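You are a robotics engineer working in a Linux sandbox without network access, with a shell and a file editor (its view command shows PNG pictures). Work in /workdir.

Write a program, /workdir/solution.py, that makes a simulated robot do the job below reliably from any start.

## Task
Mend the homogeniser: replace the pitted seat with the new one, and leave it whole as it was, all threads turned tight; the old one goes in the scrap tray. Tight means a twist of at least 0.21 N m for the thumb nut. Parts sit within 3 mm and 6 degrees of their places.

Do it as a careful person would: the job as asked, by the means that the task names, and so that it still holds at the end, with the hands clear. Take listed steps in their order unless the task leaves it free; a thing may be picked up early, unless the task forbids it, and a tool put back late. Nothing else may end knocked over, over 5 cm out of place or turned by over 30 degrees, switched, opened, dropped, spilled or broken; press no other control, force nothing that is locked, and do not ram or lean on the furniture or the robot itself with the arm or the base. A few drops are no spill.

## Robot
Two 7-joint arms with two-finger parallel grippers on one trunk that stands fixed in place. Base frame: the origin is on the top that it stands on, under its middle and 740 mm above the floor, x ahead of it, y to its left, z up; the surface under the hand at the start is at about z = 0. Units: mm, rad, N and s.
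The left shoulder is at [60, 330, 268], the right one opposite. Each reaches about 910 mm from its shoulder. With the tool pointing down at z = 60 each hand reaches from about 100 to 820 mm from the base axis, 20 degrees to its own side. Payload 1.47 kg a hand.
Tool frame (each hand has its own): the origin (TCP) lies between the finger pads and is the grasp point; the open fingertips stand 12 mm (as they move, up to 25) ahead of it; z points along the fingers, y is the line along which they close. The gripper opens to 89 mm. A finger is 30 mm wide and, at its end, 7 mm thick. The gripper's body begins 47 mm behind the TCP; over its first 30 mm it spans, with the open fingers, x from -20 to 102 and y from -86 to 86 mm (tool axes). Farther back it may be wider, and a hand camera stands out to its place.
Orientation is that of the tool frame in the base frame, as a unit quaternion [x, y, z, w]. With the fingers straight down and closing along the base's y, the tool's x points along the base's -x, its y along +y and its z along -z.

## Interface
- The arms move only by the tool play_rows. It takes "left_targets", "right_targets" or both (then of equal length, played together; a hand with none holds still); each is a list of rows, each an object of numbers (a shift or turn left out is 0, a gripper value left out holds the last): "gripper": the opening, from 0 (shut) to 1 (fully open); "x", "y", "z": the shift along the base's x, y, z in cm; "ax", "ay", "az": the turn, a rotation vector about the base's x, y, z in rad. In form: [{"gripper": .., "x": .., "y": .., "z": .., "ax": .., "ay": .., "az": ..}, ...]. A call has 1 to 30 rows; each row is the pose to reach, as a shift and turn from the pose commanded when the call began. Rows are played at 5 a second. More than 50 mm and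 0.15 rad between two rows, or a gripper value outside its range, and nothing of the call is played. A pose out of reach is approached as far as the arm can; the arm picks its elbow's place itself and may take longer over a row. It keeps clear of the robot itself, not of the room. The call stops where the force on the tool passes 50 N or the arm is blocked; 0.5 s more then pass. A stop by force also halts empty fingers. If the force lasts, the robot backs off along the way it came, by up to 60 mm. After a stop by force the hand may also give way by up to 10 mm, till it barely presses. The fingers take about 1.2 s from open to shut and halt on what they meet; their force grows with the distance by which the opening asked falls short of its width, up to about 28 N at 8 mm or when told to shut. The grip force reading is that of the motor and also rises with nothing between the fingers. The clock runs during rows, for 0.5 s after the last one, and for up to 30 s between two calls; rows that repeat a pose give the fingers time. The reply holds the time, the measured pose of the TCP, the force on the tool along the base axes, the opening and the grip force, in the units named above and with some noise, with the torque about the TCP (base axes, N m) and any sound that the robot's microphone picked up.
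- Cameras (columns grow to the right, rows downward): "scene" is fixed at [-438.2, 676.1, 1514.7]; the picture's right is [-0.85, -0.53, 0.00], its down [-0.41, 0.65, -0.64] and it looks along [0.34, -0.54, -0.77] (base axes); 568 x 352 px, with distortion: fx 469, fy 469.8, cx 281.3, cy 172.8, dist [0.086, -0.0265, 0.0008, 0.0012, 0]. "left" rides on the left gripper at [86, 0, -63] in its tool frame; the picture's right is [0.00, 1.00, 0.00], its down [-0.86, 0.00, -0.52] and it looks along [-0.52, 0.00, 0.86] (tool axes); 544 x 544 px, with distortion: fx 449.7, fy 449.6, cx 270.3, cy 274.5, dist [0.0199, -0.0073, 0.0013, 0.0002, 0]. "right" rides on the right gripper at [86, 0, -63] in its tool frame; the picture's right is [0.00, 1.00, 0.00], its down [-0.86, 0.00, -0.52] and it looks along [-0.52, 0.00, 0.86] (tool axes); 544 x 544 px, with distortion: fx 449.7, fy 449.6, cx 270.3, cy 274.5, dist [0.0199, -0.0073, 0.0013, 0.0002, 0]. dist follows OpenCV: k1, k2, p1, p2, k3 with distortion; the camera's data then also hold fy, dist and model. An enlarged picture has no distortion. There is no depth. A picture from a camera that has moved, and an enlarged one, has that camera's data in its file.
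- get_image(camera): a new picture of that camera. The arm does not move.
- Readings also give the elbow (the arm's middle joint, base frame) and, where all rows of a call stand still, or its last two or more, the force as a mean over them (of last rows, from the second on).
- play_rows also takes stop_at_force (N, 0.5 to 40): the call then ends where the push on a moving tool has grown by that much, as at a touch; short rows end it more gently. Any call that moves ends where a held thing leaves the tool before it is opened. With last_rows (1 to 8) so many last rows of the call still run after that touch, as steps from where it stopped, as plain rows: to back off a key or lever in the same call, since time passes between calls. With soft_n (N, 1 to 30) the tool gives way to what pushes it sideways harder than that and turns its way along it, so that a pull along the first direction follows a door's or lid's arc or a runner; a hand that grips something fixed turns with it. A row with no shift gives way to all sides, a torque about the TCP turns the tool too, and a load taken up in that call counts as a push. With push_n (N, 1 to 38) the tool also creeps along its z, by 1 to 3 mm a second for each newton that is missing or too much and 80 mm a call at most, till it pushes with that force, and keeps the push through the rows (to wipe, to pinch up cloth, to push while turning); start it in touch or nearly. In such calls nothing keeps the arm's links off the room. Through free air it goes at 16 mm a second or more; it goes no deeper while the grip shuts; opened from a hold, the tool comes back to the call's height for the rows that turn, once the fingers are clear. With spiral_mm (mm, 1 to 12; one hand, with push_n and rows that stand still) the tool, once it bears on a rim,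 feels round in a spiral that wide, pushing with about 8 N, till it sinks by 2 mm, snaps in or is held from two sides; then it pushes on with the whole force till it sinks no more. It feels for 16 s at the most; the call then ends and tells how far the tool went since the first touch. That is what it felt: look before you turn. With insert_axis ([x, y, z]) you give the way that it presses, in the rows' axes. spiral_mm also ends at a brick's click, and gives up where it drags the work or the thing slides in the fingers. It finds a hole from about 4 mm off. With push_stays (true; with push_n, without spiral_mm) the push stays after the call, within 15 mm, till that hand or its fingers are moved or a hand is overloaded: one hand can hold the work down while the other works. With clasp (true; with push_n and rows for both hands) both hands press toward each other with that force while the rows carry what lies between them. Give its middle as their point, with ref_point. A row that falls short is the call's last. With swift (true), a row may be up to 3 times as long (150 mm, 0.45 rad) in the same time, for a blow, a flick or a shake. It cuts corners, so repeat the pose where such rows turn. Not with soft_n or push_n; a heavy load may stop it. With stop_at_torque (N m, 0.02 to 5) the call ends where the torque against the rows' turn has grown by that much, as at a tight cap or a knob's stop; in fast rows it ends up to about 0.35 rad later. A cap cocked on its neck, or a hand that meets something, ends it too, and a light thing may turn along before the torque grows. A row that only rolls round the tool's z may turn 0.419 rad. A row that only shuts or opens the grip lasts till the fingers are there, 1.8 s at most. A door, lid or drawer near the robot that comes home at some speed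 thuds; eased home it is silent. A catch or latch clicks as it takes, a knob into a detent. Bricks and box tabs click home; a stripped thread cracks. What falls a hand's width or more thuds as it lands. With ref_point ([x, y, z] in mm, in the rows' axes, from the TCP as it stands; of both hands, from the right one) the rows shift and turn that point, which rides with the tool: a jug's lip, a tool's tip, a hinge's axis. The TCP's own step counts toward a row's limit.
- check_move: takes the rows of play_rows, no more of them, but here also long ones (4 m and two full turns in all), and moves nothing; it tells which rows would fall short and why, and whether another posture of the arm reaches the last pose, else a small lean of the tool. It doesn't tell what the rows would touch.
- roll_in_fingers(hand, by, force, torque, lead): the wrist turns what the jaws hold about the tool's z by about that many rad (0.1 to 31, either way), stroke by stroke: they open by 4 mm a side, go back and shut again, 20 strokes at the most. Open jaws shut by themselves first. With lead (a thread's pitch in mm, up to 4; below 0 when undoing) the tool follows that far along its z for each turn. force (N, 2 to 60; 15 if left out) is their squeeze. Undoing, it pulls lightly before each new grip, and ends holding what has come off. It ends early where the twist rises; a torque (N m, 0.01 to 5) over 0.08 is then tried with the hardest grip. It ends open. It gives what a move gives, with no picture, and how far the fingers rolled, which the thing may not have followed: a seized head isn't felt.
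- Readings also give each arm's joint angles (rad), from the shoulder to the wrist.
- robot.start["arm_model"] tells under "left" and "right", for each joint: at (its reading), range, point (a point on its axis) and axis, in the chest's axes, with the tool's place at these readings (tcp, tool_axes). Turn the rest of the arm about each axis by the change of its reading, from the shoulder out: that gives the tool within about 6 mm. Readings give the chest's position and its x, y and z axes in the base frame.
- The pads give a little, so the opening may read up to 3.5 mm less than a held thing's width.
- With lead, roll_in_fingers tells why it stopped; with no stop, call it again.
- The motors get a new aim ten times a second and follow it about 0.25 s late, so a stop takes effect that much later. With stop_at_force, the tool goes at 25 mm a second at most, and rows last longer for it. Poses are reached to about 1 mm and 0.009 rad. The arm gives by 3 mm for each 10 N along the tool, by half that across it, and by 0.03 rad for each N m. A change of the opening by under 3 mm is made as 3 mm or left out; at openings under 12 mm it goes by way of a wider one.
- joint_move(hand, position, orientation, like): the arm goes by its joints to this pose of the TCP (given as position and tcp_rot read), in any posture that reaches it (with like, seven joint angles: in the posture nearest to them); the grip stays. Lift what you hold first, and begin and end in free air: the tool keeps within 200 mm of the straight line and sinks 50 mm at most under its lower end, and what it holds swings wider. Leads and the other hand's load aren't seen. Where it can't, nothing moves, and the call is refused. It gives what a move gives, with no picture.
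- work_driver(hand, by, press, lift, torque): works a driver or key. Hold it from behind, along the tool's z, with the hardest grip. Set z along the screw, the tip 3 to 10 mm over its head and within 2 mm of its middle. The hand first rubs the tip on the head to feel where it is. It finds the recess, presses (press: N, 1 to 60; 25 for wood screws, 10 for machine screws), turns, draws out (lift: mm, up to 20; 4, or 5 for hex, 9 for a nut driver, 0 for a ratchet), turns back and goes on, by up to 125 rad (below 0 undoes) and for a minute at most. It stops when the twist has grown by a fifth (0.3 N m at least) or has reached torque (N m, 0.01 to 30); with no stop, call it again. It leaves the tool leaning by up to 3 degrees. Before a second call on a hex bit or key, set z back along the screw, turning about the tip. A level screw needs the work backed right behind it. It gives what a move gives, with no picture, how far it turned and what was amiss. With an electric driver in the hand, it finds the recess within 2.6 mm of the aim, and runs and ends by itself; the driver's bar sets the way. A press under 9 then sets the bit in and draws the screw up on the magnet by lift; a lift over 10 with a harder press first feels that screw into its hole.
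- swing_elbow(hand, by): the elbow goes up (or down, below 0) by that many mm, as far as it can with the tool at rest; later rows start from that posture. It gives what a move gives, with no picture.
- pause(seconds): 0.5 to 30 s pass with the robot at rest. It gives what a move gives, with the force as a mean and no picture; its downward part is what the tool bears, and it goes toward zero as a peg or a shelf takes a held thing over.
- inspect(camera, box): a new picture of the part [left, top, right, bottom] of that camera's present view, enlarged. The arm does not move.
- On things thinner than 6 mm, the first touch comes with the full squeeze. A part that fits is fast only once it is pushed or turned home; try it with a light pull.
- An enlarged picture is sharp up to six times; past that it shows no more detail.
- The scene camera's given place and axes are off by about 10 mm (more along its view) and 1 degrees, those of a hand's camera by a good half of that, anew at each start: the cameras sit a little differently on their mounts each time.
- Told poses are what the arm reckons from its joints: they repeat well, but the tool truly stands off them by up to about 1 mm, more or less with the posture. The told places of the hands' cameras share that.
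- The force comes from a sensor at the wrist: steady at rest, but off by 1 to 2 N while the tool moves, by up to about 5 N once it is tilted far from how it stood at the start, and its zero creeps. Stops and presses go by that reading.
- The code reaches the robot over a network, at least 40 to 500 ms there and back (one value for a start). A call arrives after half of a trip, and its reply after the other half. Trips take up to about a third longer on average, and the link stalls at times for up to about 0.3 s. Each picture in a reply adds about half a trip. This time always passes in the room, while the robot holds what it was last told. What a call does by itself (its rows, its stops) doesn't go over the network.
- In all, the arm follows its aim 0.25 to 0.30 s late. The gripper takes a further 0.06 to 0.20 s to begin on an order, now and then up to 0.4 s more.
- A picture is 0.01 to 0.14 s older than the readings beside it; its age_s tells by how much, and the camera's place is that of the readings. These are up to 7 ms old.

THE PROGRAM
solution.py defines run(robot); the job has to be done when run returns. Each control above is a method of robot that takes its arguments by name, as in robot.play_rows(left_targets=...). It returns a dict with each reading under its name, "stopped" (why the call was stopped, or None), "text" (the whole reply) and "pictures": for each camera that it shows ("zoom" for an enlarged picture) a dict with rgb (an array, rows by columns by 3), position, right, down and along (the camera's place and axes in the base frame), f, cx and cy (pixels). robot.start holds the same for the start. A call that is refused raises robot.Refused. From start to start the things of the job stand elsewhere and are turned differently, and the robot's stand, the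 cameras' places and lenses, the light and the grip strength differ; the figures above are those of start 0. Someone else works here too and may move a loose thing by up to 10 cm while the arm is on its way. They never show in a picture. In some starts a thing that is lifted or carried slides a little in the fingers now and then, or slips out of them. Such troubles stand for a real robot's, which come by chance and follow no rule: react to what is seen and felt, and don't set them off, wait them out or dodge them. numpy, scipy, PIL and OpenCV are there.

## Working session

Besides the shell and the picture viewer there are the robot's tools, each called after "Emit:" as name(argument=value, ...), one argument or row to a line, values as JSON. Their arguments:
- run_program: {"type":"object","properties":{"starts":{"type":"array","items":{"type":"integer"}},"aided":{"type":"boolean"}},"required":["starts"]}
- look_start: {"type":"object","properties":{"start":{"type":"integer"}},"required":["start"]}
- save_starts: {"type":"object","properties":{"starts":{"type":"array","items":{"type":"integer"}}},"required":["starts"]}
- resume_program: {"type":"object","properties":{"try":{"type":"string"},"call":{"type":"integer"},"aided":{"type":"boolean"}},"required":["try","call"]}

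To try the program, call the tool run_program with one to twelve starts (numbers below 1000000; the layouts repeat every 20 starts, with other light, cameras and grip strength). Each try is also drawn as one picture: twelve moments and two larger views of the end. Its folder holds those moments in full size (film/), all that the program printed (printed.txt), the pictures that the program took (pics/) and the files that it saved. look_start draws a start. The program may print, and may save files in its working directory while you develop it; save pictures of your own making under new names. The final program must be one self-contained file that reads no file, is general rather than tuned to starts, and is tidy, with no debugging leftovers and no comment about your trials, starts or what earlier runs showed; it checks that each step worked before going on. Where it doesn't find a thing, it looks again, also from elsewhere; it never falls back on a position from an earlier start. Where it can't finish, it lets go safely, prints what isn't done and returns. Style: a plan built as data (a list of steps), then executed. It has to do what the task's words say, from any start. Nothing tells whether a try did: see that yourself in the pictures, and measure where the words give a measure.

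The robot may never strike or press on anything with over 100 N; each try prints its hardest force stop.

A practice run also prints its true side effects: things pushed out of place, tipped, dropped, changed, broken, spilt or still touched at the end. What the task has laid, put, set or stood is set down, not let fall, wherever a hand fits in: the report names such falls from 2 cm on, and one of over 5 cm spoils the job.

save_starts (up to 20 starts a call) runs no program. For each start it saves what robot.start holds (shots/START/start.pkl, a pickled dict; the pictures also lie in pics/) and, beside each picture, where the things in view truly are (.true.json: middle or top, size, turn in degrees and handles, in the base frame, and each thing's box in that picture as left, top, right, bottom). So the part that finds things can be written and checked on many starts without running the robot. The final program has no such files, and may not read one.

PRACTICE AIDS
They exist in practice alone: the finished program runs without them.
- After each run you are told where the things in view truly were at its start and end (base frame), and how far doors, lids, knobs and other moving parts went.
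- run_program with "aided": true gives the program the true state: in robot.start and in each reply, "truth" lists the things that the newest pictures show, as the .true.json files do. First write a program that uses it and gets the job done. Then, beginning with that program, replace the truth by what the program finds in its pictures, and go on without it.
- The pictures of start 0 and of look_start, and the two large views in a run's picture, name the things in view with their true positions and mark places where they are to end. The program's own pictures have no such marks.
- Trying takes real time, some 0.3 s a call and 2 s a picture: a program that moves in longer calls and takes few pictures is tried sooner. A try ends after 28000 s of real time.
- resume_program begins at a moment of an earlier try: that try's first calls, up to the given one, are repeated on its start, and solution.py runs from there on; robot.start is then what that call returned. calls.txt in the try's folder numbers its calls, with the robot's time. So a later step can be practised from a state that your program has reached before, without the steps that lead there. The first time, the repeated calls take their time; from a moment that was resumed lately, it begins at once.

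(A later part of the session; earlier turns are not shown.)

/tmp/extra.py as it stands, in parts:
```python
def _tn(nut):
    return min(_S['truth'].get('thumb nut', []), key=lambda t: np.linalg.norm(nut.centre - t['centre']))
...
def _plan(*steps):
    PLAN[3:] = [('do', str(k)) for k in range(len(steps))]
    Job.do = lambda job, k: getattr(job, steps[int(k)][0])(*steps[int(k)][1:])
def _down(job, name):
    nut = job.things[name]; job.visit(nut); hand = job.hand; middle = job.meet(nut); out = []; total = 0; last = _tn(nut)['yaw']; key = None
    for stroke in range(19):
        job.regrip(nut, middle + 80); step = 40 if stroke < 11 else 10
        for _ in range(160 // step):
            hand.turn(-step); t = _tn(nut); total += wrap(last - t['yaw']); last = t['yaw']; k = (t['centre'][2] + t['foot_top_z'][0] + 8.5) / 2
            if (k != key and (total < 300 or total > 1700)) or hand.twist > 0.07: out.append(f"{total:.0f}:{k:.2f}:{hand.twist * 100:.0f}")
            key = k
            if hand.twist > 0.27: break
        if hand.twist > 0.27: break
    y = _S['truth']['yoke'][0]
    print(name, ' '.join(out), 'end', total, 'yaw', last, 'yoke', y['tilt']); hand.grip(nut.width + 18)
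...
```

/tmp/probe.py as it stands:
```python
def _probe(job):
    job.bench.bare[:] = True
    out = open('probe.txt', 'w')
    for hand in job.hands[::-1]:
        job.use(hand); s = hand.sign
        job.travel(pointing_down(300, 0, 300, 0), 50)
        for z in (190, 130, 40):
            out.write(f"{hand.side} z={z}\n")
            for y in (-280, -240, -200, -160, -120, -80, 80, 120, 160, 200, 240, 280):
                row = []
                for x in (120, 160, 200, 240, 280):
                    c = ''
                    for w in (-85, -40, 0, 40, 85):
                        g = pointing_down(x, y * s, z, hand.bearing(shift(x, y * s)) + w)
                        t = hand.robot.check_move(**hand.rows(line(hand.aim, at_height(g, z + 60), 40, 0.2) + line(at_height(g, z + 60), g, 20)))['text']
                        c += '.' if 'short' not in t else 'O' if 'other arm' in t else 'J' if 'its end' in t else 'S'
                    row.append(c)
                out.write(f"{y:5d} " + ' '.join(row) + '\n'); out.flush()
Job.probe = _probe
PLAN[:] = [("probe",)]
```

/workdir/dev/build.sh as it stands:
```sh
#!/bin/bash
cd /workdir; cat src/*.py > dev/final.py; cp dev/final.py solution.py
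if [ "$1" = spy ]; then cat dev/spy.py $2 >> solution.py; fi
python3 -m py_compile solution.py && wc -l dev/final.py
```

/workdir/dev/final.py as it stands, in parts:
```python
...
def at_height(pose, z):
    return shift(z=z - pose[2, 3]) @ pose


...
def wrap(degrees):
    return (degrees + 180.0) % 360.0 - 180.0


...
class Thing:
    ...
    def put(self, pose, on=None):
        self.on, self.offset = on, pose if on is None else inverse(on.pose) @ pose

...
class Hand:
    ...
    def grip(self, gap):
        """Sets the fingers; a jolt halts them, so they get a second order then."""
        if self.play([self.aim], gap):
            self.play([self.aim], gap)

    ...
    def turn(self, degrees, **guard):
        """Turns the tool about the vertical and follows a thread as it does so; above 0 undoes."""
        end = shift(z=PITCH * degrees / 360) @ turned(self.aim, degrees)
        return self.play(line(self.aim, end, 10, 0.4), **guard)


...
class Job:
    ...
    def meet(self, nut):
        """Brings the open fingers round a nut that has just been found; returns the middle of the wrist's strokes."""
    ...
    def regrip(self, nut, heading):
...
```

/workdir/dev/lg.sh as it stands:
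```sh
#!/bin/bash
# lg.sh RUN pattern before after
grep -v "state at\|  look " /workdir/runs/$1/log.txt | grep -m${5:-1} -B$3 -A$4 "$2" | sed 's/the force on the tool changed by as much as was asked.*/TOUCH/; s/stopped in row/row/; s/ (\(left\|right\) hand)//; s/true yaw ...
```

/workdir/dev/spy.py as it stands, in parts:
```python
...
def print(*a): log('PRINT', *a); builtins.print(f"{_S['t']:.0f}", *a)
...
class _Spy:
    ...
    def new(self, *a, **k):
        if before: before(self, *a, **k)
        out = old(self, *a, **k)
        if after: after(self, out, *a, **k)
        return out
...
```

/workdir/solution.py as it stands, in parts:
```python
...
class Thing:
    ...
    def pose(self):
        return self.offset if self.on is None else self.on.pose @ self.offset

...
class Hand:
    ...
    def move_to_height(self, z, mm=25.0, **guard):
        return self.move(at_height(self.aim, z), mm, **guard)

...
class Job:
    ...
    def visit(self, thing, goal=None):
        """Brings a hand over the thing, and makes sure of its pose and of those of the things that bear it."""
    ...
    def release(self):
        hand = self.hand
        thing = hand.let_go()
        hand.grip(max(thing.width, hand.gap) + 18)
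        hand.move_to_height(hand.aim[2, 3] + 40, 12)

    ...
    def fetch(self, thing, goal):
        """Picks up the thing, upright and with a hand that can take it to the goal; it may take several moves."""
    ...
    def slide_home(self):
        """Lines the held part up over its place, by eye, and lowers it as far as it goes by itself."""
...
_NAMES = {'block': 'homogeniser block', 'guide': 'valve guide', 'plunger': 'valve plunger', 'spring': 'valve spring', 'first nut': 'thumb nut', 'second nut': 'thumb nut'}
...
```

```bash
cd /workdir; ls runs | tr '\n' ' ' | cut -c1-2500; echo; for r in runs/034_* runs/035_*; do echo == $r; grep STEP $r/log.txt | awk '{printf "%s %s %s; ", $3,$4,$5}' | cut -c1-700; echo; done; W=150 dev/lg.sh 035_start42 "see yoke" 0 0 20
```

```text
002_start19 003_start6 004_start6 005_start6 006_start6 007_start6 008_start6 009_start10 009_start12 009_start14 009_start15 009_start17 009_start3 009_start5 009_start9 010_start1 010_start16 010_start2 010_start6 011_start1 011_start16 011_start2 011_start6 012_start1 012_start6 013_start16 013_start17 014_start14 014_start16 014_start17 014_start9 015_start14 015_start16 015_start17 015_start9 016_start17 017_start1 017_start15 017_start17 017_start2 017_start3 017_start9 018_start1 018_start15 018_start17 018_start2 018_start3 018_start9 019_start20 019_start24 019_start27 019_start28 019_start31 019_start33 019_start38 019_start39 020_start39 021_start39 022_start39 023_start39 024_start39 025_start20 025_start25 025_start26 025_start30 025_start32 025_start33 025_start34 025_start36 026_start33 027_start29 027_start30 027_start31 027_start33 027_start35 027_start37 028_start30 029_start40 029_start41 029_start42 029_start43 029_start44 029_start45 029_start46 029_start47 029_start48 029_start50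 030_start49 030_start50 030_start51 030_start52 030_start53 030_start54 030_start55 030_start56 030_start57 030_start58 030_start59 030_start70 031_start44 032_start44 033_start42 033_start44 033_start58 034_start41 035_start42 035_start44 036_start1 036_start2 036_start3 036_start4 036_start5 036_start6 036_start7 036_start8 

== runs/034_start41
survey cpu 0; calibrate left cpu; calibrate right cpu; 

== runs/035_start42
survey cpu 0; calibrate left cpu; calibrate right cpu; unscrew first nut; unscrew second nut; fit first nut; unscrew first nut; free_hand cpu 99; unscrew first nut; free_hand cpu 100; unscrew first nut; fit first nut; unscrew first nut; free_hand cpu 109; unscrew first nut; free_hand cpu 110; unscrew first nut; free_hand cpu 111; unscrew first nut; free_hand cpu 112; unscrew first nut; free_hand cpu 113; unscrew first nut; free_hand cpu 114; unscrew first nut; free_hand cpu 116; unscrew first nut; free_hand cpu 117; 

== runs/035_start44
survey cpu 0; calibrate left cpu; calibrate right cpu; unscrew first nut; unscrew second nut; fit first nut; unscrew first nut; free_hand cpu 98; unscrew first nut; free_hand cpu 100; unscrew first nut; free_hand cpu 101; unscrew first nut; free_hand cpu 102; unscrew first nut; free_hand cpu 103; unscrew first nut; free_hand cpu 104; unscrew first nut; free_hand cpu 106; unscrew first nut; free_hand cpu 107; 
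```

View /workdir/runs/036_start1/film.png

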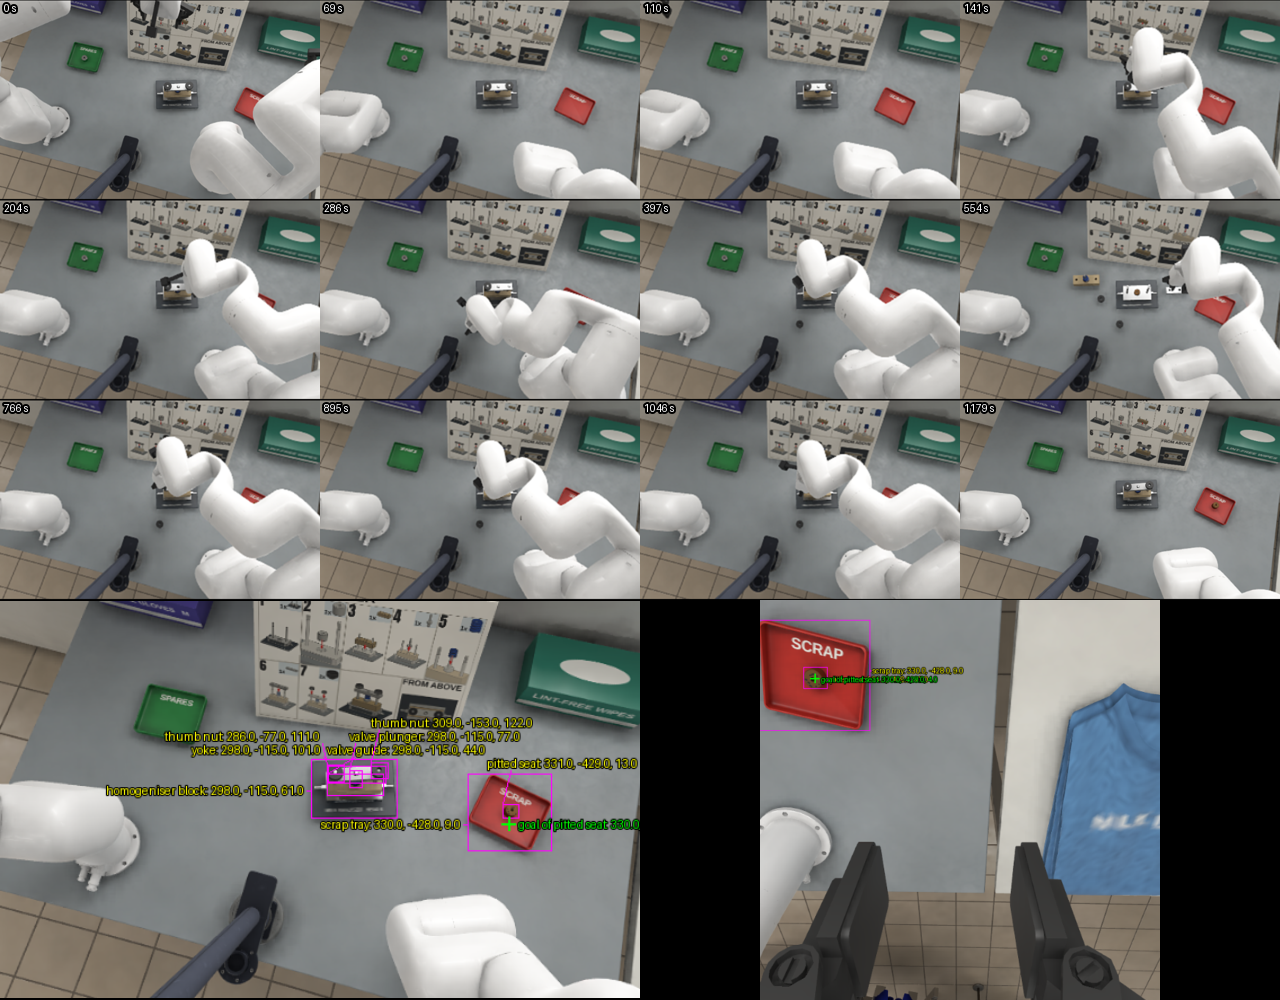

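```bash
cd /workdir; ls pics | head -30; ls dev; ls runs/00[2-4]*/pics | head -30; find . -iname "*leaf*" | head
```

```text
a.png
b.png
m0.png
m1.png
build.sh
dims.py
e1.py
e2.py
e3.py
e4.py
e5.py
e6.py
e7.py
e8.py
ed.py
final.py
head.py
lg.sh
lib0.py
off.py
old_vision.py
probe.py
resume.py
show.py
spy.py
src_019
src_025
t1.py
t10.py
t11.py
t12.py
t13.py
t14.py
t15.py
t16.py
t17.py
t18.py
t2.py
t3.py
t4.py
t5.py
t6.py
t7.py
t8.py
t9.py
tip.py
tw.sh
view.py
runs/002_start19/pics:
000_left.json
000_left.png
000_right.json
000_right.png
000_scene.json
000_scene.png
001_zoom.json
001_zoom.png
002_zoom.json
002_zoom.png
003_zoom.json
003_zoom.png
004_zoom.json
004_zoom.png
005_zoom.json
005_zoom.png
009_left.json
009_left.png
010_zoom.json
010_zoom.png
011_zoom.json
011_zoom.png
012_zoom.json
012_zoom.png
013_zoom.json
013_zoom.png
016_left.json
016_left.png
018_zoom.json
```

```bash
cd /workdir; python3 - <<'E'
from PIL import Image
import glob
F=sorted(glob.glob('runs/002_start19/pics/*zoom.png'))
print(len(F),[Image.open(f).size for f in F])
W=Image.new('RGB',(4*320,((len(F)+3)//4)*320))
for i,f in enumerate(F):
    im=Image.open(f); im.thumbnail((320,320)); W.paste(im,(i%4*320,i//4*320))
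W.save('/tmp/z.png'); print([f[-12:-9] for f in F])
E
```

```text
10 [(568, 351), (568, 351), (568, 351), (568, 351), (568, 351), (544, 544), (544, 544), (544, 544), (544, 544), (544, 544)]
['001', '002', '003', '004', '005', '010', '011', '012', '013', '018']
```

View /tmp/z.png

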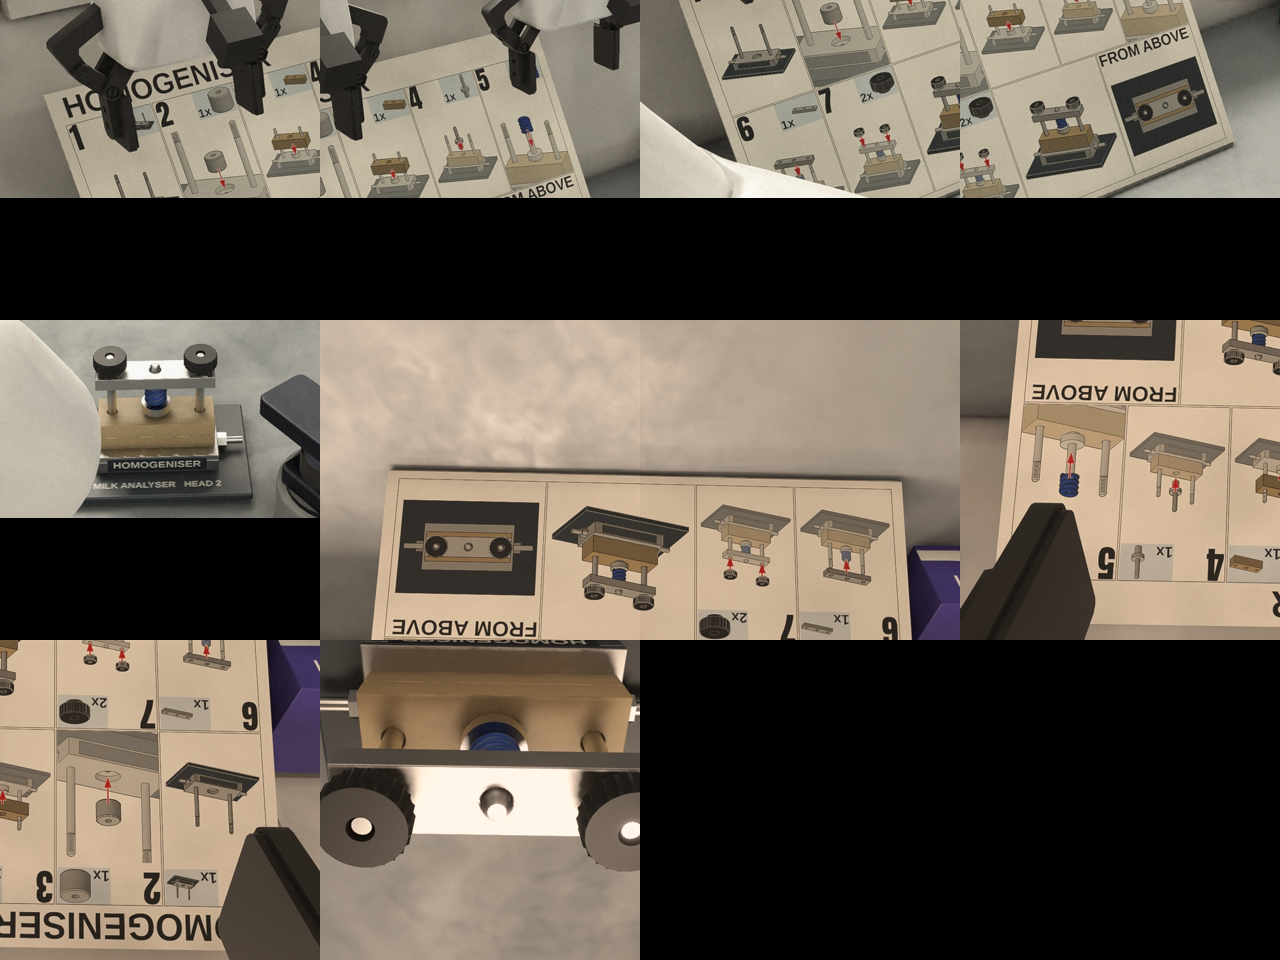

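```bash
cd /workdir; cat runs/03[06]_*/log.txt | grep -o "\['.*" | sed 's/[0-9.-]\+/N/g' | sort | uniq -c | sort -rn | head -12 | cut -c1-220; W=190 dev/lg.sh 036_start6 "PRINT do 4: the fingers missed" 16 30
```

```text
    998 ['head pan, tilt: [N, N]']
     29 ['left hand out of reach, approached as far as the arm can: row N']
     18 ['the left tool went since the first touch: [N, N, N]']
     13 ['right hand out of reach, approached as far as the arm can: row N']
      9 ['the right tool went since the first touch: [N, N, N]']
      7 ['the left tool went since the first touch: [N, N, N]', 'head pan, tilt: [N, N]']
      6 ['left hand out of reach, approached as far as the arm can: row N', 'head pan, tilt: [N, N]']
      3 ['right hand out of reach, approached as far as the arm can: row N', 'head pan, tilt: [N, N]']
      3 ['left hand out of reach, approached as far as the arm can: row N (row N: joint N, N at its end (N is at the shoulder); short by N mm and N rad)']
 435.9 #240 r play17 [223.4,-120.2,126.4] h89 F[-0.4,0.0,-2.1] Tz-0.01 g26.0 J[43,-34,10,165,7,49,-42] row 14: TOUCH
 437.1 #241 r play6 [223.6,-120.1,126.5] h89 F[-0.5,-0.2,-2.1] Tz-0.01 g26.0 J[43,-34,10,165,7,49,-42] row 3: TOUCH
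 440.3 SPIRAL
 440.3 #242 r play1 [222.6,-121.6,120.5] h89 F[-0.3,-0.2,-1.7] Tz-0.01 g26.0 J[43,-34,10,166,7,47,-42] row 1: it sank and bears again, or is held from two sides; the com ['the right tool wen
 441.5 #243 r play1 [222.8,-121.3,120.5] h89 F[-0.4,0.0,0.1] Tz-0.01 g43.6 J[43,-34,10,166,7,47,-42] 
 442.9 #244 r play4 [222.3,-121.6,160.3] h89 F[-0.4,-0.2,0.0] Tz-0.01 g43.6 J[43,-39,9,162,7,57,-42] 
 444.0 #246 r play2 [223.5,-120.7,189.4] h88 F[-0.5,0.0,0.1] Tz-0.01 g43.6 J[43,-41,8,158,6,63,-42] 
 444.0 see block 0.74 (223.2,-120.8,0.0 y88.3 t0.0) err [ 0.2 0.2 -0.5] ty -91.0 tilt 0 
 444.0 see yoke 0.84 (222.3,-122.1,92.8 y88.4 t0.3) err [ 0.2 -0.1 -1.2] ty -91.0 tilt 0 
 444.0 STEP fit second nut cpu 101
 447.9 #249 r play11 [100.4,-98.8,130.1] h90 F[-0.4,-0.4,0.2] Tz0.0 g46.8 J[57,-47,26,169,22,57,-27] 
 447.9 see second nut 0.91 (100.4,-98.4,-0.0 y90.0 t0.0) err [ 0.4 0.6 -0.5] ty 6.0 tilt 0 
 450.4 #252 r play7 [100.9,-98.7,130.0] h90 F[-0.4,-0.3,0.2] Tz0.0 g46.8 J[57,-47,25,169,22,57,-27] 
 451.8 #253 r play4 [100.3,-98.5,50.3] h90 F[-0.5,-0.1,0.3] Tz0.0 g46.8 J[57,-28,31,175,27,33,-27] 
 454.4 #254 r play10 [100.1,-97.8,27.3] h90 F[-0.2,0.2,0.5] Tz0.0 g46.8 J[56,-20,33,175,27,24,-27] 
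 456.0 #255 r play1 [100.0,-98.3,26.9] h90 F[-0.1,-0.1,0.4] Tz0.0 g0.0 J[56,-20,33,175,27,24,-27] 
 456.0 PRINT do 4: the fingers missed the second nut
 456.0 STEP free_hand cpu 102
 457.4 #256 r play1 [100.0,-98.3,26.9] h90 F[-0.1,-0.1,0.3] Tz0.0 g40.0 J[56,-20,33,175,27,24,-27] 
 458.2 #257 r play1 [100.0,-98.3,26.9] h90 F[-0.1,-0.2,0.4] Tz0.0 g40.0 J[56,-20,33,175,27,24,-27] 
 461.6 #258 r play14 [100.7,-98.7,189.7] h90 F[-0.2,0.1,0.1] Tz-0.01 g40.0 J[55,-53,22,161,19,70,-27] 
 461.6 STEP fit second nut cpu 102
 463.3 #260 r play5 [100.2,-98.6,129.5] h90 F[-0.5,-0.2,0.3] Tz0.0 g46.8 J[57,-47,26,169,22,57,-27] 
 463.3 see second nut 0.00 
 463.3 see second nut 0.60 (68.4,-30.4,-0.0 y90.0 t0.0) err [ 0.4 0.6 -0.5] ty 6.0 tilt 0 
 463.3 see second nut 0.00 
 467.9 #263 r play14 [67.7,-30.3,130.0] h90 F[-0.5,-0.1,0.4] Tz0.01 g46.8 J[53,-31,37,158,24,51,-20] 
 467.9 see second nut 0.27 (66.6,-19.5,-0.0 y90.0 t0.0) err [-1.4 11.5 -0.5] ty 6.0 tilt 0 
 467.9 see second nut 0.31 (66.3,-8.6,0.0 y90.0 t0.0) err [-1.7 22.4 -0.5] ty 6.0 tilt 0 
 467.9 see second nut 0.37 (68.5,-97.6,5.3 y96.0 t41.0) err [ -0.1 -61.1 2.7] ty 6.0 tilt 0 
 467.9 see second nut 0.00 
 467.9 see second nut 0.00 
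 491.1 #266 r play28 [190.6,-30.0,259.5] h-0 F[0.0,0.1,0.5] Tz0.01 g88.8 J[19,-58,50,146,21,65,50] 
 491.1 see second nut 0.34 (8.1,33.7,0.0 y90.0 t0.0) err [-59.9 64.7 -0.5] ty 6.0 tilt 0 
 491.1 see second nut 0.47 (10.0,-5.5,14.4 y90.2 t90.0) err [-58. 17. 5.4] ty 6.0 tilt 0 
 491.1 see second nut 0.32 (164.8,-154.7,22.9 y175.1 t99.2) err [ 105.2 -123.9 12.5] ty 6.0 tilt 0 
 491.1 see second nut 0.11 (222.0,-161.2,120.2 y88.3 t0.0) err [ 1. -182.2 119.7] ty 66.0 tilt 0 
 510.6 #269 r play30 [334.6,-578.5,395.7] h0 F[-0.4,-0.2,0.3] Tz-0.01 g88.8 J[3,-26,-33,110,-13,91,-29] 
 511.6 #270 r play2 [329.8,-620.2,399.9] h0 F[-0.2,-0.3,0.3] Tz0.0 g88.8 J[3,-20,-39,103,-12,92,-36] 
 511.6 CHECK left hand would fall short: row 18, 19, 20 (row 18: the arm would meet the robot's body; short by 30.0 mm and 0.0 rad; no clear posture reaches the last pose from here; it does 
 511.6 CHECK left hand would fall short: row 18, 19, 20 (row 18: the arm would meet the robot's body; short by 30.0 mm and 0.052 rad; no clear posture reaches the last pose from here; it doe
 511.6 CHECK left hand would fall short: row 18, 19, 20 (row 18: the arm would meet the robot's body; short by 30.0 mm and 0.105 rad; no clear posture reaches the last pose from here; it doe
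 511.6 CHECK left hand would fall short: row 18, 19, 20 (row 18: the arm would meet the robot's body; short by 36.0 mm and 0.07 rad; no clear posture reaches the last pose from here; it does
 511.6 CHECK left hand would fall short: row 18, 19, 20 (row 18: the arm would meet the robot's body; short by 36.0 mm and 0.157 rad; no clear posture reaches the last pose from here; it doe
 511.6 CHECK left hand would fall short: row 18, 19, 20 (row 18: the arm would meet the robot's body; short by 36.0 mm and 0.0 rad; no clear posture reaches the last pose from here; it does 
 511.6 CHECK left hand would fall short: row 10, 11, 12, 13, 14, 15, 16, 17, 18, 19, 20 (row 10: the arm would meet the robot's body; short by 28.0 mm and 0.0 rad; no clear posture reaches t
 511.6 CHECK left hand would fall short: row 17, 18, 19, 20 (row 17: the arm would meet the robot's body; short by 6.0 mm and 0.017 rad; no clear posture reaches the last pose from here; it 
```

```bash
cd /workdir; python3 - <<'E'
p='/workdir/dev/probe.py'; s=open(p).read()
s=s.replace("for stroke in range(19):","for stroke in range(15):").replace("step = 40 if stroke < 11 else 10","step = 80 if stroke < 12 else 10")
s=s.replace("(total < 300 or total > 1700)","(total < 100 or total > 2000)")
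s+='''
def _pressed(job, name, force):
    thing = job.things[name]; job.fetch(thing, thing.place); job.slide_home(); hand = job.hand; z0 = hand.pose[2, 3]
    hand.move_to_height(hand.aim[2, 3] - 14, 1, stop_at_force=force); z1 = hand.pose[2, 3]
    print('pressed', name, round(z0, 1), round(z1, 1), _S['truth'][_NAMES.get(name, name)][0]['foot_top_z'])
    job.release(); job.visit(thing)
Job.pressed = _pressed
'''
open(p,'w').write(s)
E
cat > /tmp/x.py <<'E'
A, B = 'first nut', 'second nut'
OFF = [('unscrew', A), ('unscrew', B), ('take_off', 'yoke')]
ON = [('fit', 'guide'), ('fit', 'plunger'), ('fit', 'spring'), ('fit', 'yoke')]
V = {4: OFF,
     5: OFF + [('take_off', 'guide')] + ON,
     6: OFF + [('take_off', 'spring')] + ON,
     7: OFF + [('take_off', 'spring'), ('take_off', 'plunger'), ('take_off', 'guide'), ('scrap', 'pitted seat'), ('fit', 'new seat')] + ON,
     8: OFF + [('take_off', 'guide'), ('scrap', 'pitted seat'), ('pressed', 'new seat', 25), ('pressed', 'guide', 25)] + ON}
_run2 = run
TRIES = 3
def run(robot):
    b = next(t for t in robot.start['truth'] if t['name'] == 'homogeniser block')['centre']
    v = KEY[min(KEY, key=lambda k: abs(k[0] - b[0]) + abs(k[1] - b[1]))]
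    builtins.print('variant', v); _plan(*V[v], ('fit', A), ('down', A)); _run2(robot)
KEY = {(298.0, -115.0): 4, (289.0, -150.0): 7, (334.0, -244.0): 5, (326.0, -195.0): 6, (184.0, 57.0): 5, (223.0, -121.0): 2, (336.0, -179.0): 8, (324.0, 252.0): 7}
E
cat dev/probe.py /tmp/x.py > /tmp/extra.py; dev/build.sh spy /tmp/extra.py; grep -n "def _wrap" -A0 solution.py
```

```text
1478 dev/final.py
1512:def _wrap(cls, name, after=None, before=None):
```

Emit:
run_program(
  starts=[1,2,3,4,5,7,8],
  aided=true,
)

```text
start 1: the program ran to its end; ended at 661 s after 351 calls; force stops 0; side effects: none; picture: runs/037_start1/film.png
truly, at the start (base frame, mm): homogeniser block middle [298.0, -115.0, 61.0], turned -74.0 degrees; new seat middle [348.0, 299.0, 13.0], turned -88.0 degrees; valve guide middle [298.0, -115.0, 44.0], turned -74.0 degrees; valve plunger middle [298.0, -115.0, 77.0], turned -74.0 degrees; yoke middle [298.0, -115.0, 100.0], turned -73.0 degrees; thumb nut middle [287.0, -77.0, 114.0], turned -74.0 degrees; thumb nut middle [309.0, -153.0, 114.0], turned -74.0 degrees; scrap top [330.0, -428.0, 4.0], turned -103.0 degrees; leaflet middle [521.0, -71.0, 133.0], turned -83.0 degrees; scrap tray middle [330.0, -428.0, 9.0], turned -103.0 degrees; wipes pack middle [635.0, -520.0, 38.0], turned -90.0 degrees
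truly, at the end (base frame, mm): homogeniser block middle [298.0, -115.0, 61.0], turned -74.0 degrees; new seat middle [348.0, 299.0, 13.0], turned -88.0 degrees; valve guide middle [298.0, -115.0, 44.0], turned -74.0 degrees; valve plunger middle [298.0, -115.0, 77.0], turned -74.0 degrees; valve spring middle [298.0, -115.0, 82.0], turned -74.0 degrees; yoke middle [360.0, -279.0, 6.0], turned -74.0 degrees; thumb nut middle [240.0, 21.0, 9.0], turned 121.0 degrees; thumb nut middle [309.0, -154.0, 114.0], turned 157.0 degrees; scrap top [330.0, -428.0, 4.0], turned -103.0 degrees; scrap tray middle [330.0, -428.0, 9.0], turned -103.0 degrees
variant 4
652 first nut 80:121.75:0 2129:114.25:1 2148:114.25:20 2158:114.25:25 2161:114.25:37 end 2161.0 yaw 157.0 yoke 0
660 The homogeniser is mended.

start 2: the program ran to its end; ended at 981 s after 567 calls; force stops 0; side effects: none; picture: runs/037_start2/film.png
truly, at the start (base frame, mm): homogeniser block middle [289.0, -150.0, 61.0], turned -115.0 degrees; valve guide middle [289.0, -150.0, 44.0], turned -115.0 degrees; valve plunger middle [289.0, -150.0, 77.0], turned -115.0 degrees; valve spring middle [289.0, -150.0, 82.0], turned -115.0 degrees; yoke middle [289.0, -150.0, 100.0], turned -115.0 degrees; thumb nut middle [306.0, -114.0, 114.0], turned -115.0 degrees; thumb nut middle [272.0, -186.0, 114.0], turned -115.0 degrees; scrap top [328.0, -466.0, 4.0], turned -99.0 degrees; scrap tray middle [328.0, -466.0, 9.0], turned -99.0 degrees; leaflet middle [505.0, -133.0, 133.0], turned -89.0 degrees; wipes pack middle [585.0, -570.0, 38.0], turned -90.0 degrees
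truly, at the end (base frame, mm): homogeniser block middle [288.0, -150.0, 61.0], turned -115.0 degrees; new seat middle [288.0, -150.0, 33.0], turned 156.0 degrees; valve guide middle [288.0, -149.0, 44.0], turned -114.0 degrees; valve plunger middle [288.0, -149.0, 77.0], turned -112.0 degrees; valve spring middle [288.0, -148.0, 82.0], turned -113.0 degrees; yoke middle [288.0, -149.0, 100.0], turned -113.0 degrees; thumb nut middle [305.0, -113.0, 114.0], turned -154.0 degrees; thumb nut middle [241.0, 1.0, 9.0], turned 45.0 degrees; pitted seat middle [329.0, -469.0, 13.0], turned 141.0 degrees; scrap top [328.0, -466.0, 4.0], turned -99.0 degrees; scrap tray middle [328.0, -466.0, 9.0], turned -99.0 degrees; wipes pack middle [585.0, -570.0, 38.0], turned -90.0 degrees
variant 7
973 first nut 80:121.75:-4 2122:114.25:-5 2272:113.75:-1 end 2398.0 yaw -154.0 yoke 2
981 The homogeniser is mended.

start 3: the program ran to its end; ended at 732 s after 417 calls; force stops 0; side effects: none; picture: runs/037_start3/film.png
truly, at the start (base frame, mm): homogeniser block middle [334.0, -244.0, 61.0], turned -123.0 degrees; new seat middle [349.0, 235.0, 13.0], turned -88.0 degrees; valve guide middle [334.0, -244.0, 44.0], turned -123.0 degrees; valve plunger middle [334.0, -244.0, 77.0], turned -123.0 degrees; yoke middle [334.0, -244.0, 100.0], turned -123.0 degrees; thumb nut middle [356.0, -211.0, 114.0], turned -123.0 degrees; thumb nut middle [312.0, -277.0, 114.0], turned -123.0 degrees; scrap top [372.0, -533.0, 4.0], turned -64.0 degrees; leaflet middle [583.0, -127.0, 133.0], turned -98.0 degrees; scrap tray middle [372.0, -533.0, 9.0], turned -64.0 degrees; spares tray middle [357.0, 235.0, 9.0], turned -88.0 degrees
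truly, at the end (base frame, mm): homogeniser block middle [334.0, -244.0, 61.0], turned -123.0 degrees; new seat middle [349.0, 235.0, 13.0], turned -88.0 degrees; valve guide middle [335.0, -244.0, 44.0], turned -124.0 degrees; valve plunger middle [334.0, -243.0, 77.0], turned -123.0 degrees; valve spring middle [334.0, -243.0, 82.0], turned -123.0 degrees; yoke middle [335.0, -244.0, 100.0], turned -124.0 degrees; thumb nut middle [356.0, -211.0, 114.0], turned 65.0 degrees; thumb nut middle [402.0, -380.0, 9.0], turned 155.0 degrees; scrap top [372.0, -533.0, 4.0], turned -64.0 degrees; scrap tray middle [372.0, -533.0, 9.0], turned -64.0 degrees
variant 5
725 first nut 80:121.75:-1 2125:114.25:-3 2144:114.25:12 2154:114.25:23 2162:114.25:36 end 2162.0 yaw 65.0 yoke 0
732 The homogeniser is mended.

start 4: the program ran to its end; ended at 935 s after 417 calls; force stops 0; side effects: none; picture: runs/037_start4/film.png
truly, at the start (base frame, mm): homogeniser block middle [326.0, -195.0, 61.0], turned -59.0 degrees; valve guide middle [326.0, -195.0, 44.0], turned -59.0 degrees; valve plunger middle [326.0, -195.0, 77.0], turned -59.0 degrees; valve spring middle [326.0, -195.0, 82.0], turned -59.0 degrees; yoke middle [326.0, -195.0, 100.0], turned -59.0 degrees; thumb nut middle [305.0, -161.0, 114.0], turned -59.0 degrees; thumb nut middle [347.0, -230.0, 114.0], turned -59.0 degrees; scrap top [376.0, -442.0, 4.0], turned -55.0 degrees; leaflet middle [552.0, 26.0, 133.0], turned -86.0 degrees; scrap tray middle [376.0, -442.0, 9.0], turned -55.0 degrees; wipes pack middle [635.0, -520.0, 38.0], turned -90.0 degrees
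truly, at the end (base frame, mm): homogeniser block middle [326.0, -195.0, 61.0], turned -59.0 degrees; valve guide middle [327.0, -196.0, 44.0], turned -59.0 degrees; valve plunger middle [327.0, -196.0, 77.0], turned -57.0 degrees; valve spring middle [326.0, -196.0, 82.0], turned -59.0 degrees; yoke middle [326.0, -196.0, 100.0], turned -58.0 degrees; thumb nut middle [441.0, -300.0, 9.0], turned -72.0 degrees; thumb nut middle [347.0, -230.0, 114.0], turned -20.0 degrees; scrap top [376.0, -442.0, 4.0], turned -55.0 degrees; scrap tray middle [376.0, -442.0, 9.0], turned -55.0 degrees
variant 6
927 first nut 80:121.75:4 2132:114.25:2 2142:114.25:13 2152:114.25:29 end 2152.0 yaw -20.0 yoke 0
935 The homogeniser is mended.

start 5: the program ran to its end; ended at 743 s after 424 calls; force stops 0; side effects: none; picture: runs/037_start5/film.png
truly, at the start (base frame, mm): homogeniser block middle [184.0, 57.0, 61.0], turned -148.0 degrees; new seat middle [387.0, 200.0, 13.0], turned -108.0 degrees; valve guide middle [184.0, 57.0, 44.0], turned -148.0 degrees; valve plunger middle [184.0, 57.0, 77.0], turned -148.0 degrees; valve spring middle [184.0, 57.0, 82.0], turned -148.0 degrees; yoke middle [184.0, 57.0, 100.0], turned -147.0 degrees; thumb nut middle [218.0, 79.0, 114.0], turned -148.0 degrees; thumb nut middle [150.0, 36.0, 114.0], turned -148.0 degrees; scrap top [334.0, -519.0, 4.0], turned -59.0 degrees; leaflet middle [589.0, -225.0, 133.0], turned -87.0 degrees; spares tray middle [394.0, 198.0, 9.0], turned -108.0 degrees
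truly, at the end (base frame, mm): homogeniser block middle [184.0, 57.0, 61.0], turned -148.0 degrees; new seat middle [387.0, 200.0, 13.0], turned -108.0 degrees; valve guide middle [185.0, 58.0, 44.0], turned -148.0 degrees; valve plunger middle [185.0, 58.0, 77.0], turned -151.0 degrees; valve spring middle [186.0, 58.0, 82.0], turned -152.0 degrees; yoke middle [185.0, 57.0, 100.0], turned -148.0 degrees; thumb nut middle [218.0, 78.0, 114.0], turned -96.0 degrees; thumb nut middle [301.0, -18.0, 9.0], turned 131.0 degrees; scrap top [334.0, -519.0, 4.0], turned -59.0 degrees; scrap tray middle [334.0, -519.0, 9.0], turned -59.0 degrees
variant 5
732 first nut 80:121.75:2 2120:114.25:3 2139:114.25:13 2153:114.25:27 2160:114.25:68 end 2160.0 yaw -97.0 yoke 0
743 The homogeniser is mended.

start 7: the program ran to its end; ended at 906 s after 539 calls; force stops 0; side effects: none; picture: runs/037_start7/film.png
truly, at the start (base frame, mm): homogeniser block middle [336.0, -179.0, 61.0], turned -136.0 degrees; new seat middle [373.0, 222.0, 13.0], turned -91.0 degrees; valve guide middle [336.0, -179.0, 44.0], turned -136.0 degrees; valve plunger middle [337.0, -179.0, 77.0], turned -136.0 degrees; valve spring middle [337.0, -179.0, 82.0], turned -136.0 degrees; yoke middle [337.0, -179.0, 100.0], turned -136.0 degrees; thumb nut middle [365.0, -151.0, 114.0], turned -136.0 degrees; thumb nut middle [308.0, -207.0, 114.0], turned -136.0 degrees; scrap top [347.0, -598.0, 4.0], turned -123.0 degrees; leaflet middle [598.0, -262.0, 133.0], turned -89.0 degrees; spares tray middle [381.0, 221.0, 9.0], turned -91.0 degrees; glove pack middle [635.0, 270.0, 38.0], turned -90.0 degrees; scrap tray middle [347.0, -598.0, 9.0], turned -123.0 degrees
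truly, at the end (base frame, mm): homogeniser block middle [337.0, -179.0, 61.0], turned -136.0 degrees; new seat middle [337.0, -179.0, 33.0], turned -177.0 degrees; valve guide middle [337.0, -179.0, 44.0], turned -135.0 degrees; valve plunger middle [337.0, -178.0, 77.0], turned -149.0 degrees; valve spring middle [338.0, -178.0, 82.0], turned 160.0 degrees; yoke middle [337.0, -178.0, 100.0], turned -136.0 degrees; thumb nut middle [365.0, -151.0, 114.0], turned 58.0 degrees; thumb nut middle [401.0, -298.0, 9.0], turned 154.0 degrees; pitted seat middle [346.0, -601.0, 13.0], turned 146.0 degrees; scrap top [347.0, -599.0, 4.0], turned -123.0 degrees; scrap tray middle [347.0, -599.0, 9.0], turned -123.0 degrees
variant 8
539 do 5: the new seat slipped out of the fingers
598 pressed new seat 56.8 55.3 [24.0, 42.0]
621 do 6: the guide slipped out of the fingers
674 pressed guide 67.0 66.9 [30.0, 58.0]
898 first nut 80:121.75:3 2124:114.25:4 2264:113.75:4 end 2391.0 yaw 58.0 yoke 2
906 The homogeniser is mended.

start 8: the program ran to its end; ended at 1173 s after 593 calls; force stops 0; side effects: none; picture: runs/037_start8/film.png
truly, at the start (base frame, mm): homogeniser block middle [324.0, 252.0, 61.0], turned -95.0 degrees; new seat middle [372.0, 560.0, 13.0], turned -92.0 degrees; valve guide middle [324.0, 252.0, 44.0], turned -95.0 degrees; valve plunger middle [324.0, 252.0, 77.0], turned -95.0 degrees; valve spring middle [325.0, 252.0, 82.0], turned -95.0 degrees; yoke middle [325.0, 252.0, 100.0], turned -95.0 degrees; thumb nut middle [328.0, 292.0, 114.0], turned -95.0 degrees; thumb nut middle [321.0, 212.0, 114.0], turned -95.0 degrees; scrap top [317.0, -265.0, 4.0], turned -84.0 degrees; spares tray middle [380.0, 559.0,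 9.0], turned -92.0 degrees; leaflet middle [555.0, 217.0, 133.0], turned -87.0 degrees; glove pack middle [635.0, 620.0, 38.0], turned -90.0 degrees
truly, at the end (base frame, mm): homogeniser block middle [324.0, 252.0, 61.0], turned -95.0 degrees; valve guide middle [325.0, 251.0, 44.0], turned -95.0 degrees; valve plunger middle [326.0, 250.0, 77.0], turned -94.0 degrees; yoke middle [325.0, 251.0, 100.0], turned -94.0 degrees; thumb nut middle [321.0, 99.0, 9.0], turned 177.0 degrees; thumb nut middle [321.0, 212.0, 114.0], turned -165.0 degrees; pitted seat middle [318.0, -262.0, 13.0], turned -174.0 degrees; scrap top [318.0, -264.0, 4.0], turned -84.0 degrees; spares tray middle [380.0, 559.0, 9.0], turned -92.0 degrees; folded blue t-shirt middle [149.0, -712.0, 29.0], turned -89.0 degrees; folded blue t-shirt middle [156.0, -709.0, 9.0], turned -91.0 degrees
variant 7
928 do 12: the fingers missed the first nut
1165 first nut 80:121.75:2 2131:114.25:-2 2271:113.75:4 end 2401.0 yaw -165.0 yoke 2
1173 The homogeniser is mended.
```

```bash
cd /workdir; cat >> dev/probe.py <<'E'
def _far(job, name, strokes):
    nut = job.things[name]; job.visit(nut); hand = job.hand; middle = job.meet(nut); out = []; total = 0; last = _tn(nut)['yaw']
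    for stroke in range(strokes):
        job.regrip(nut, middle + 80); step = 80 if stroke < 12 else 20
        for _ in range(160 // step):
            hand.turn(-step); nut.put(at_height(nut.pose, hand.pose[2, 3] - nut.grasp), job.block); t = _tn(nut); total += wrap(last - t['yaw']); last = t['yaw']; k = (t['centre'][2] + t['foot_top_z'][0] + 8.5) / 2
            if hand.twist > 0.09: out.append(f"{total:.0f}:{k:.2f}:{hand.twist * 100:.0f}")
            if hand.twist > 0.27: break
        if hand.twist > 0.27: break
    print(name, ' '.join(out[-12:]), 'end', total, k, 'yaw', last); hand.grip(nut.width + 18)
Job.far = _far
E
cat > /tmp/x.py <<'E'
A, B = 'first nut', 'second nut'
OFF = [('unscrew', A), ('unscrew', B), ('take_off', 'yoke'), ('take_off', 'guide')]
ON = [('fit', 'guide'), ('fit', 'plunger'), ('fit', 'spring'), ('fit', 'yoke')]
V = {9: OFF + [('scrap', 'pitted seat')],
     10: OFF + [('scrap', 'pitted seat'), ('fit', 'new seat')],
     11: OFF + [('take_off', 'pitted seat'), ('fit', 'pitted seat')] + ON,
     12: OFF,
     13: OFF + [('scrap', 'pitted seat'), ('fit', 'new seat')] + ON[:3],
     14: OFF + [('scrap', 'pitted seat')] + ON[:1]}
_run2 = run
TRIES = 3
def run(robot):
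    b = next(t for t in robot.start['truth'] if t['name'] == 'homogeniser block')['centre']
    v = KEY[min(KEY, key=lambda k: abs(k[0] - b[0]) + abs(k[1] - b[1]))]
    builtins.print('variant', v); _plan(*V[v], ('fit', A), ('far', A, 50)); _run2(robot)
KEY = {(298.0, -115.0): 9, (289.0, -150.0): 10, (334.0, -244.0): 11, (326.0, -195.0): 12, (184.0, 57.0): 13, (223.0, -121.0): 2, (336.0, -179.0): 14, (324.0, 252.0): 7}
E
cat dev/probe.py /tmp/x.py > /tmp/extra.py; dev/build.sh spy /tmp/extra.py
```

```text
1478 dev/final.py
```

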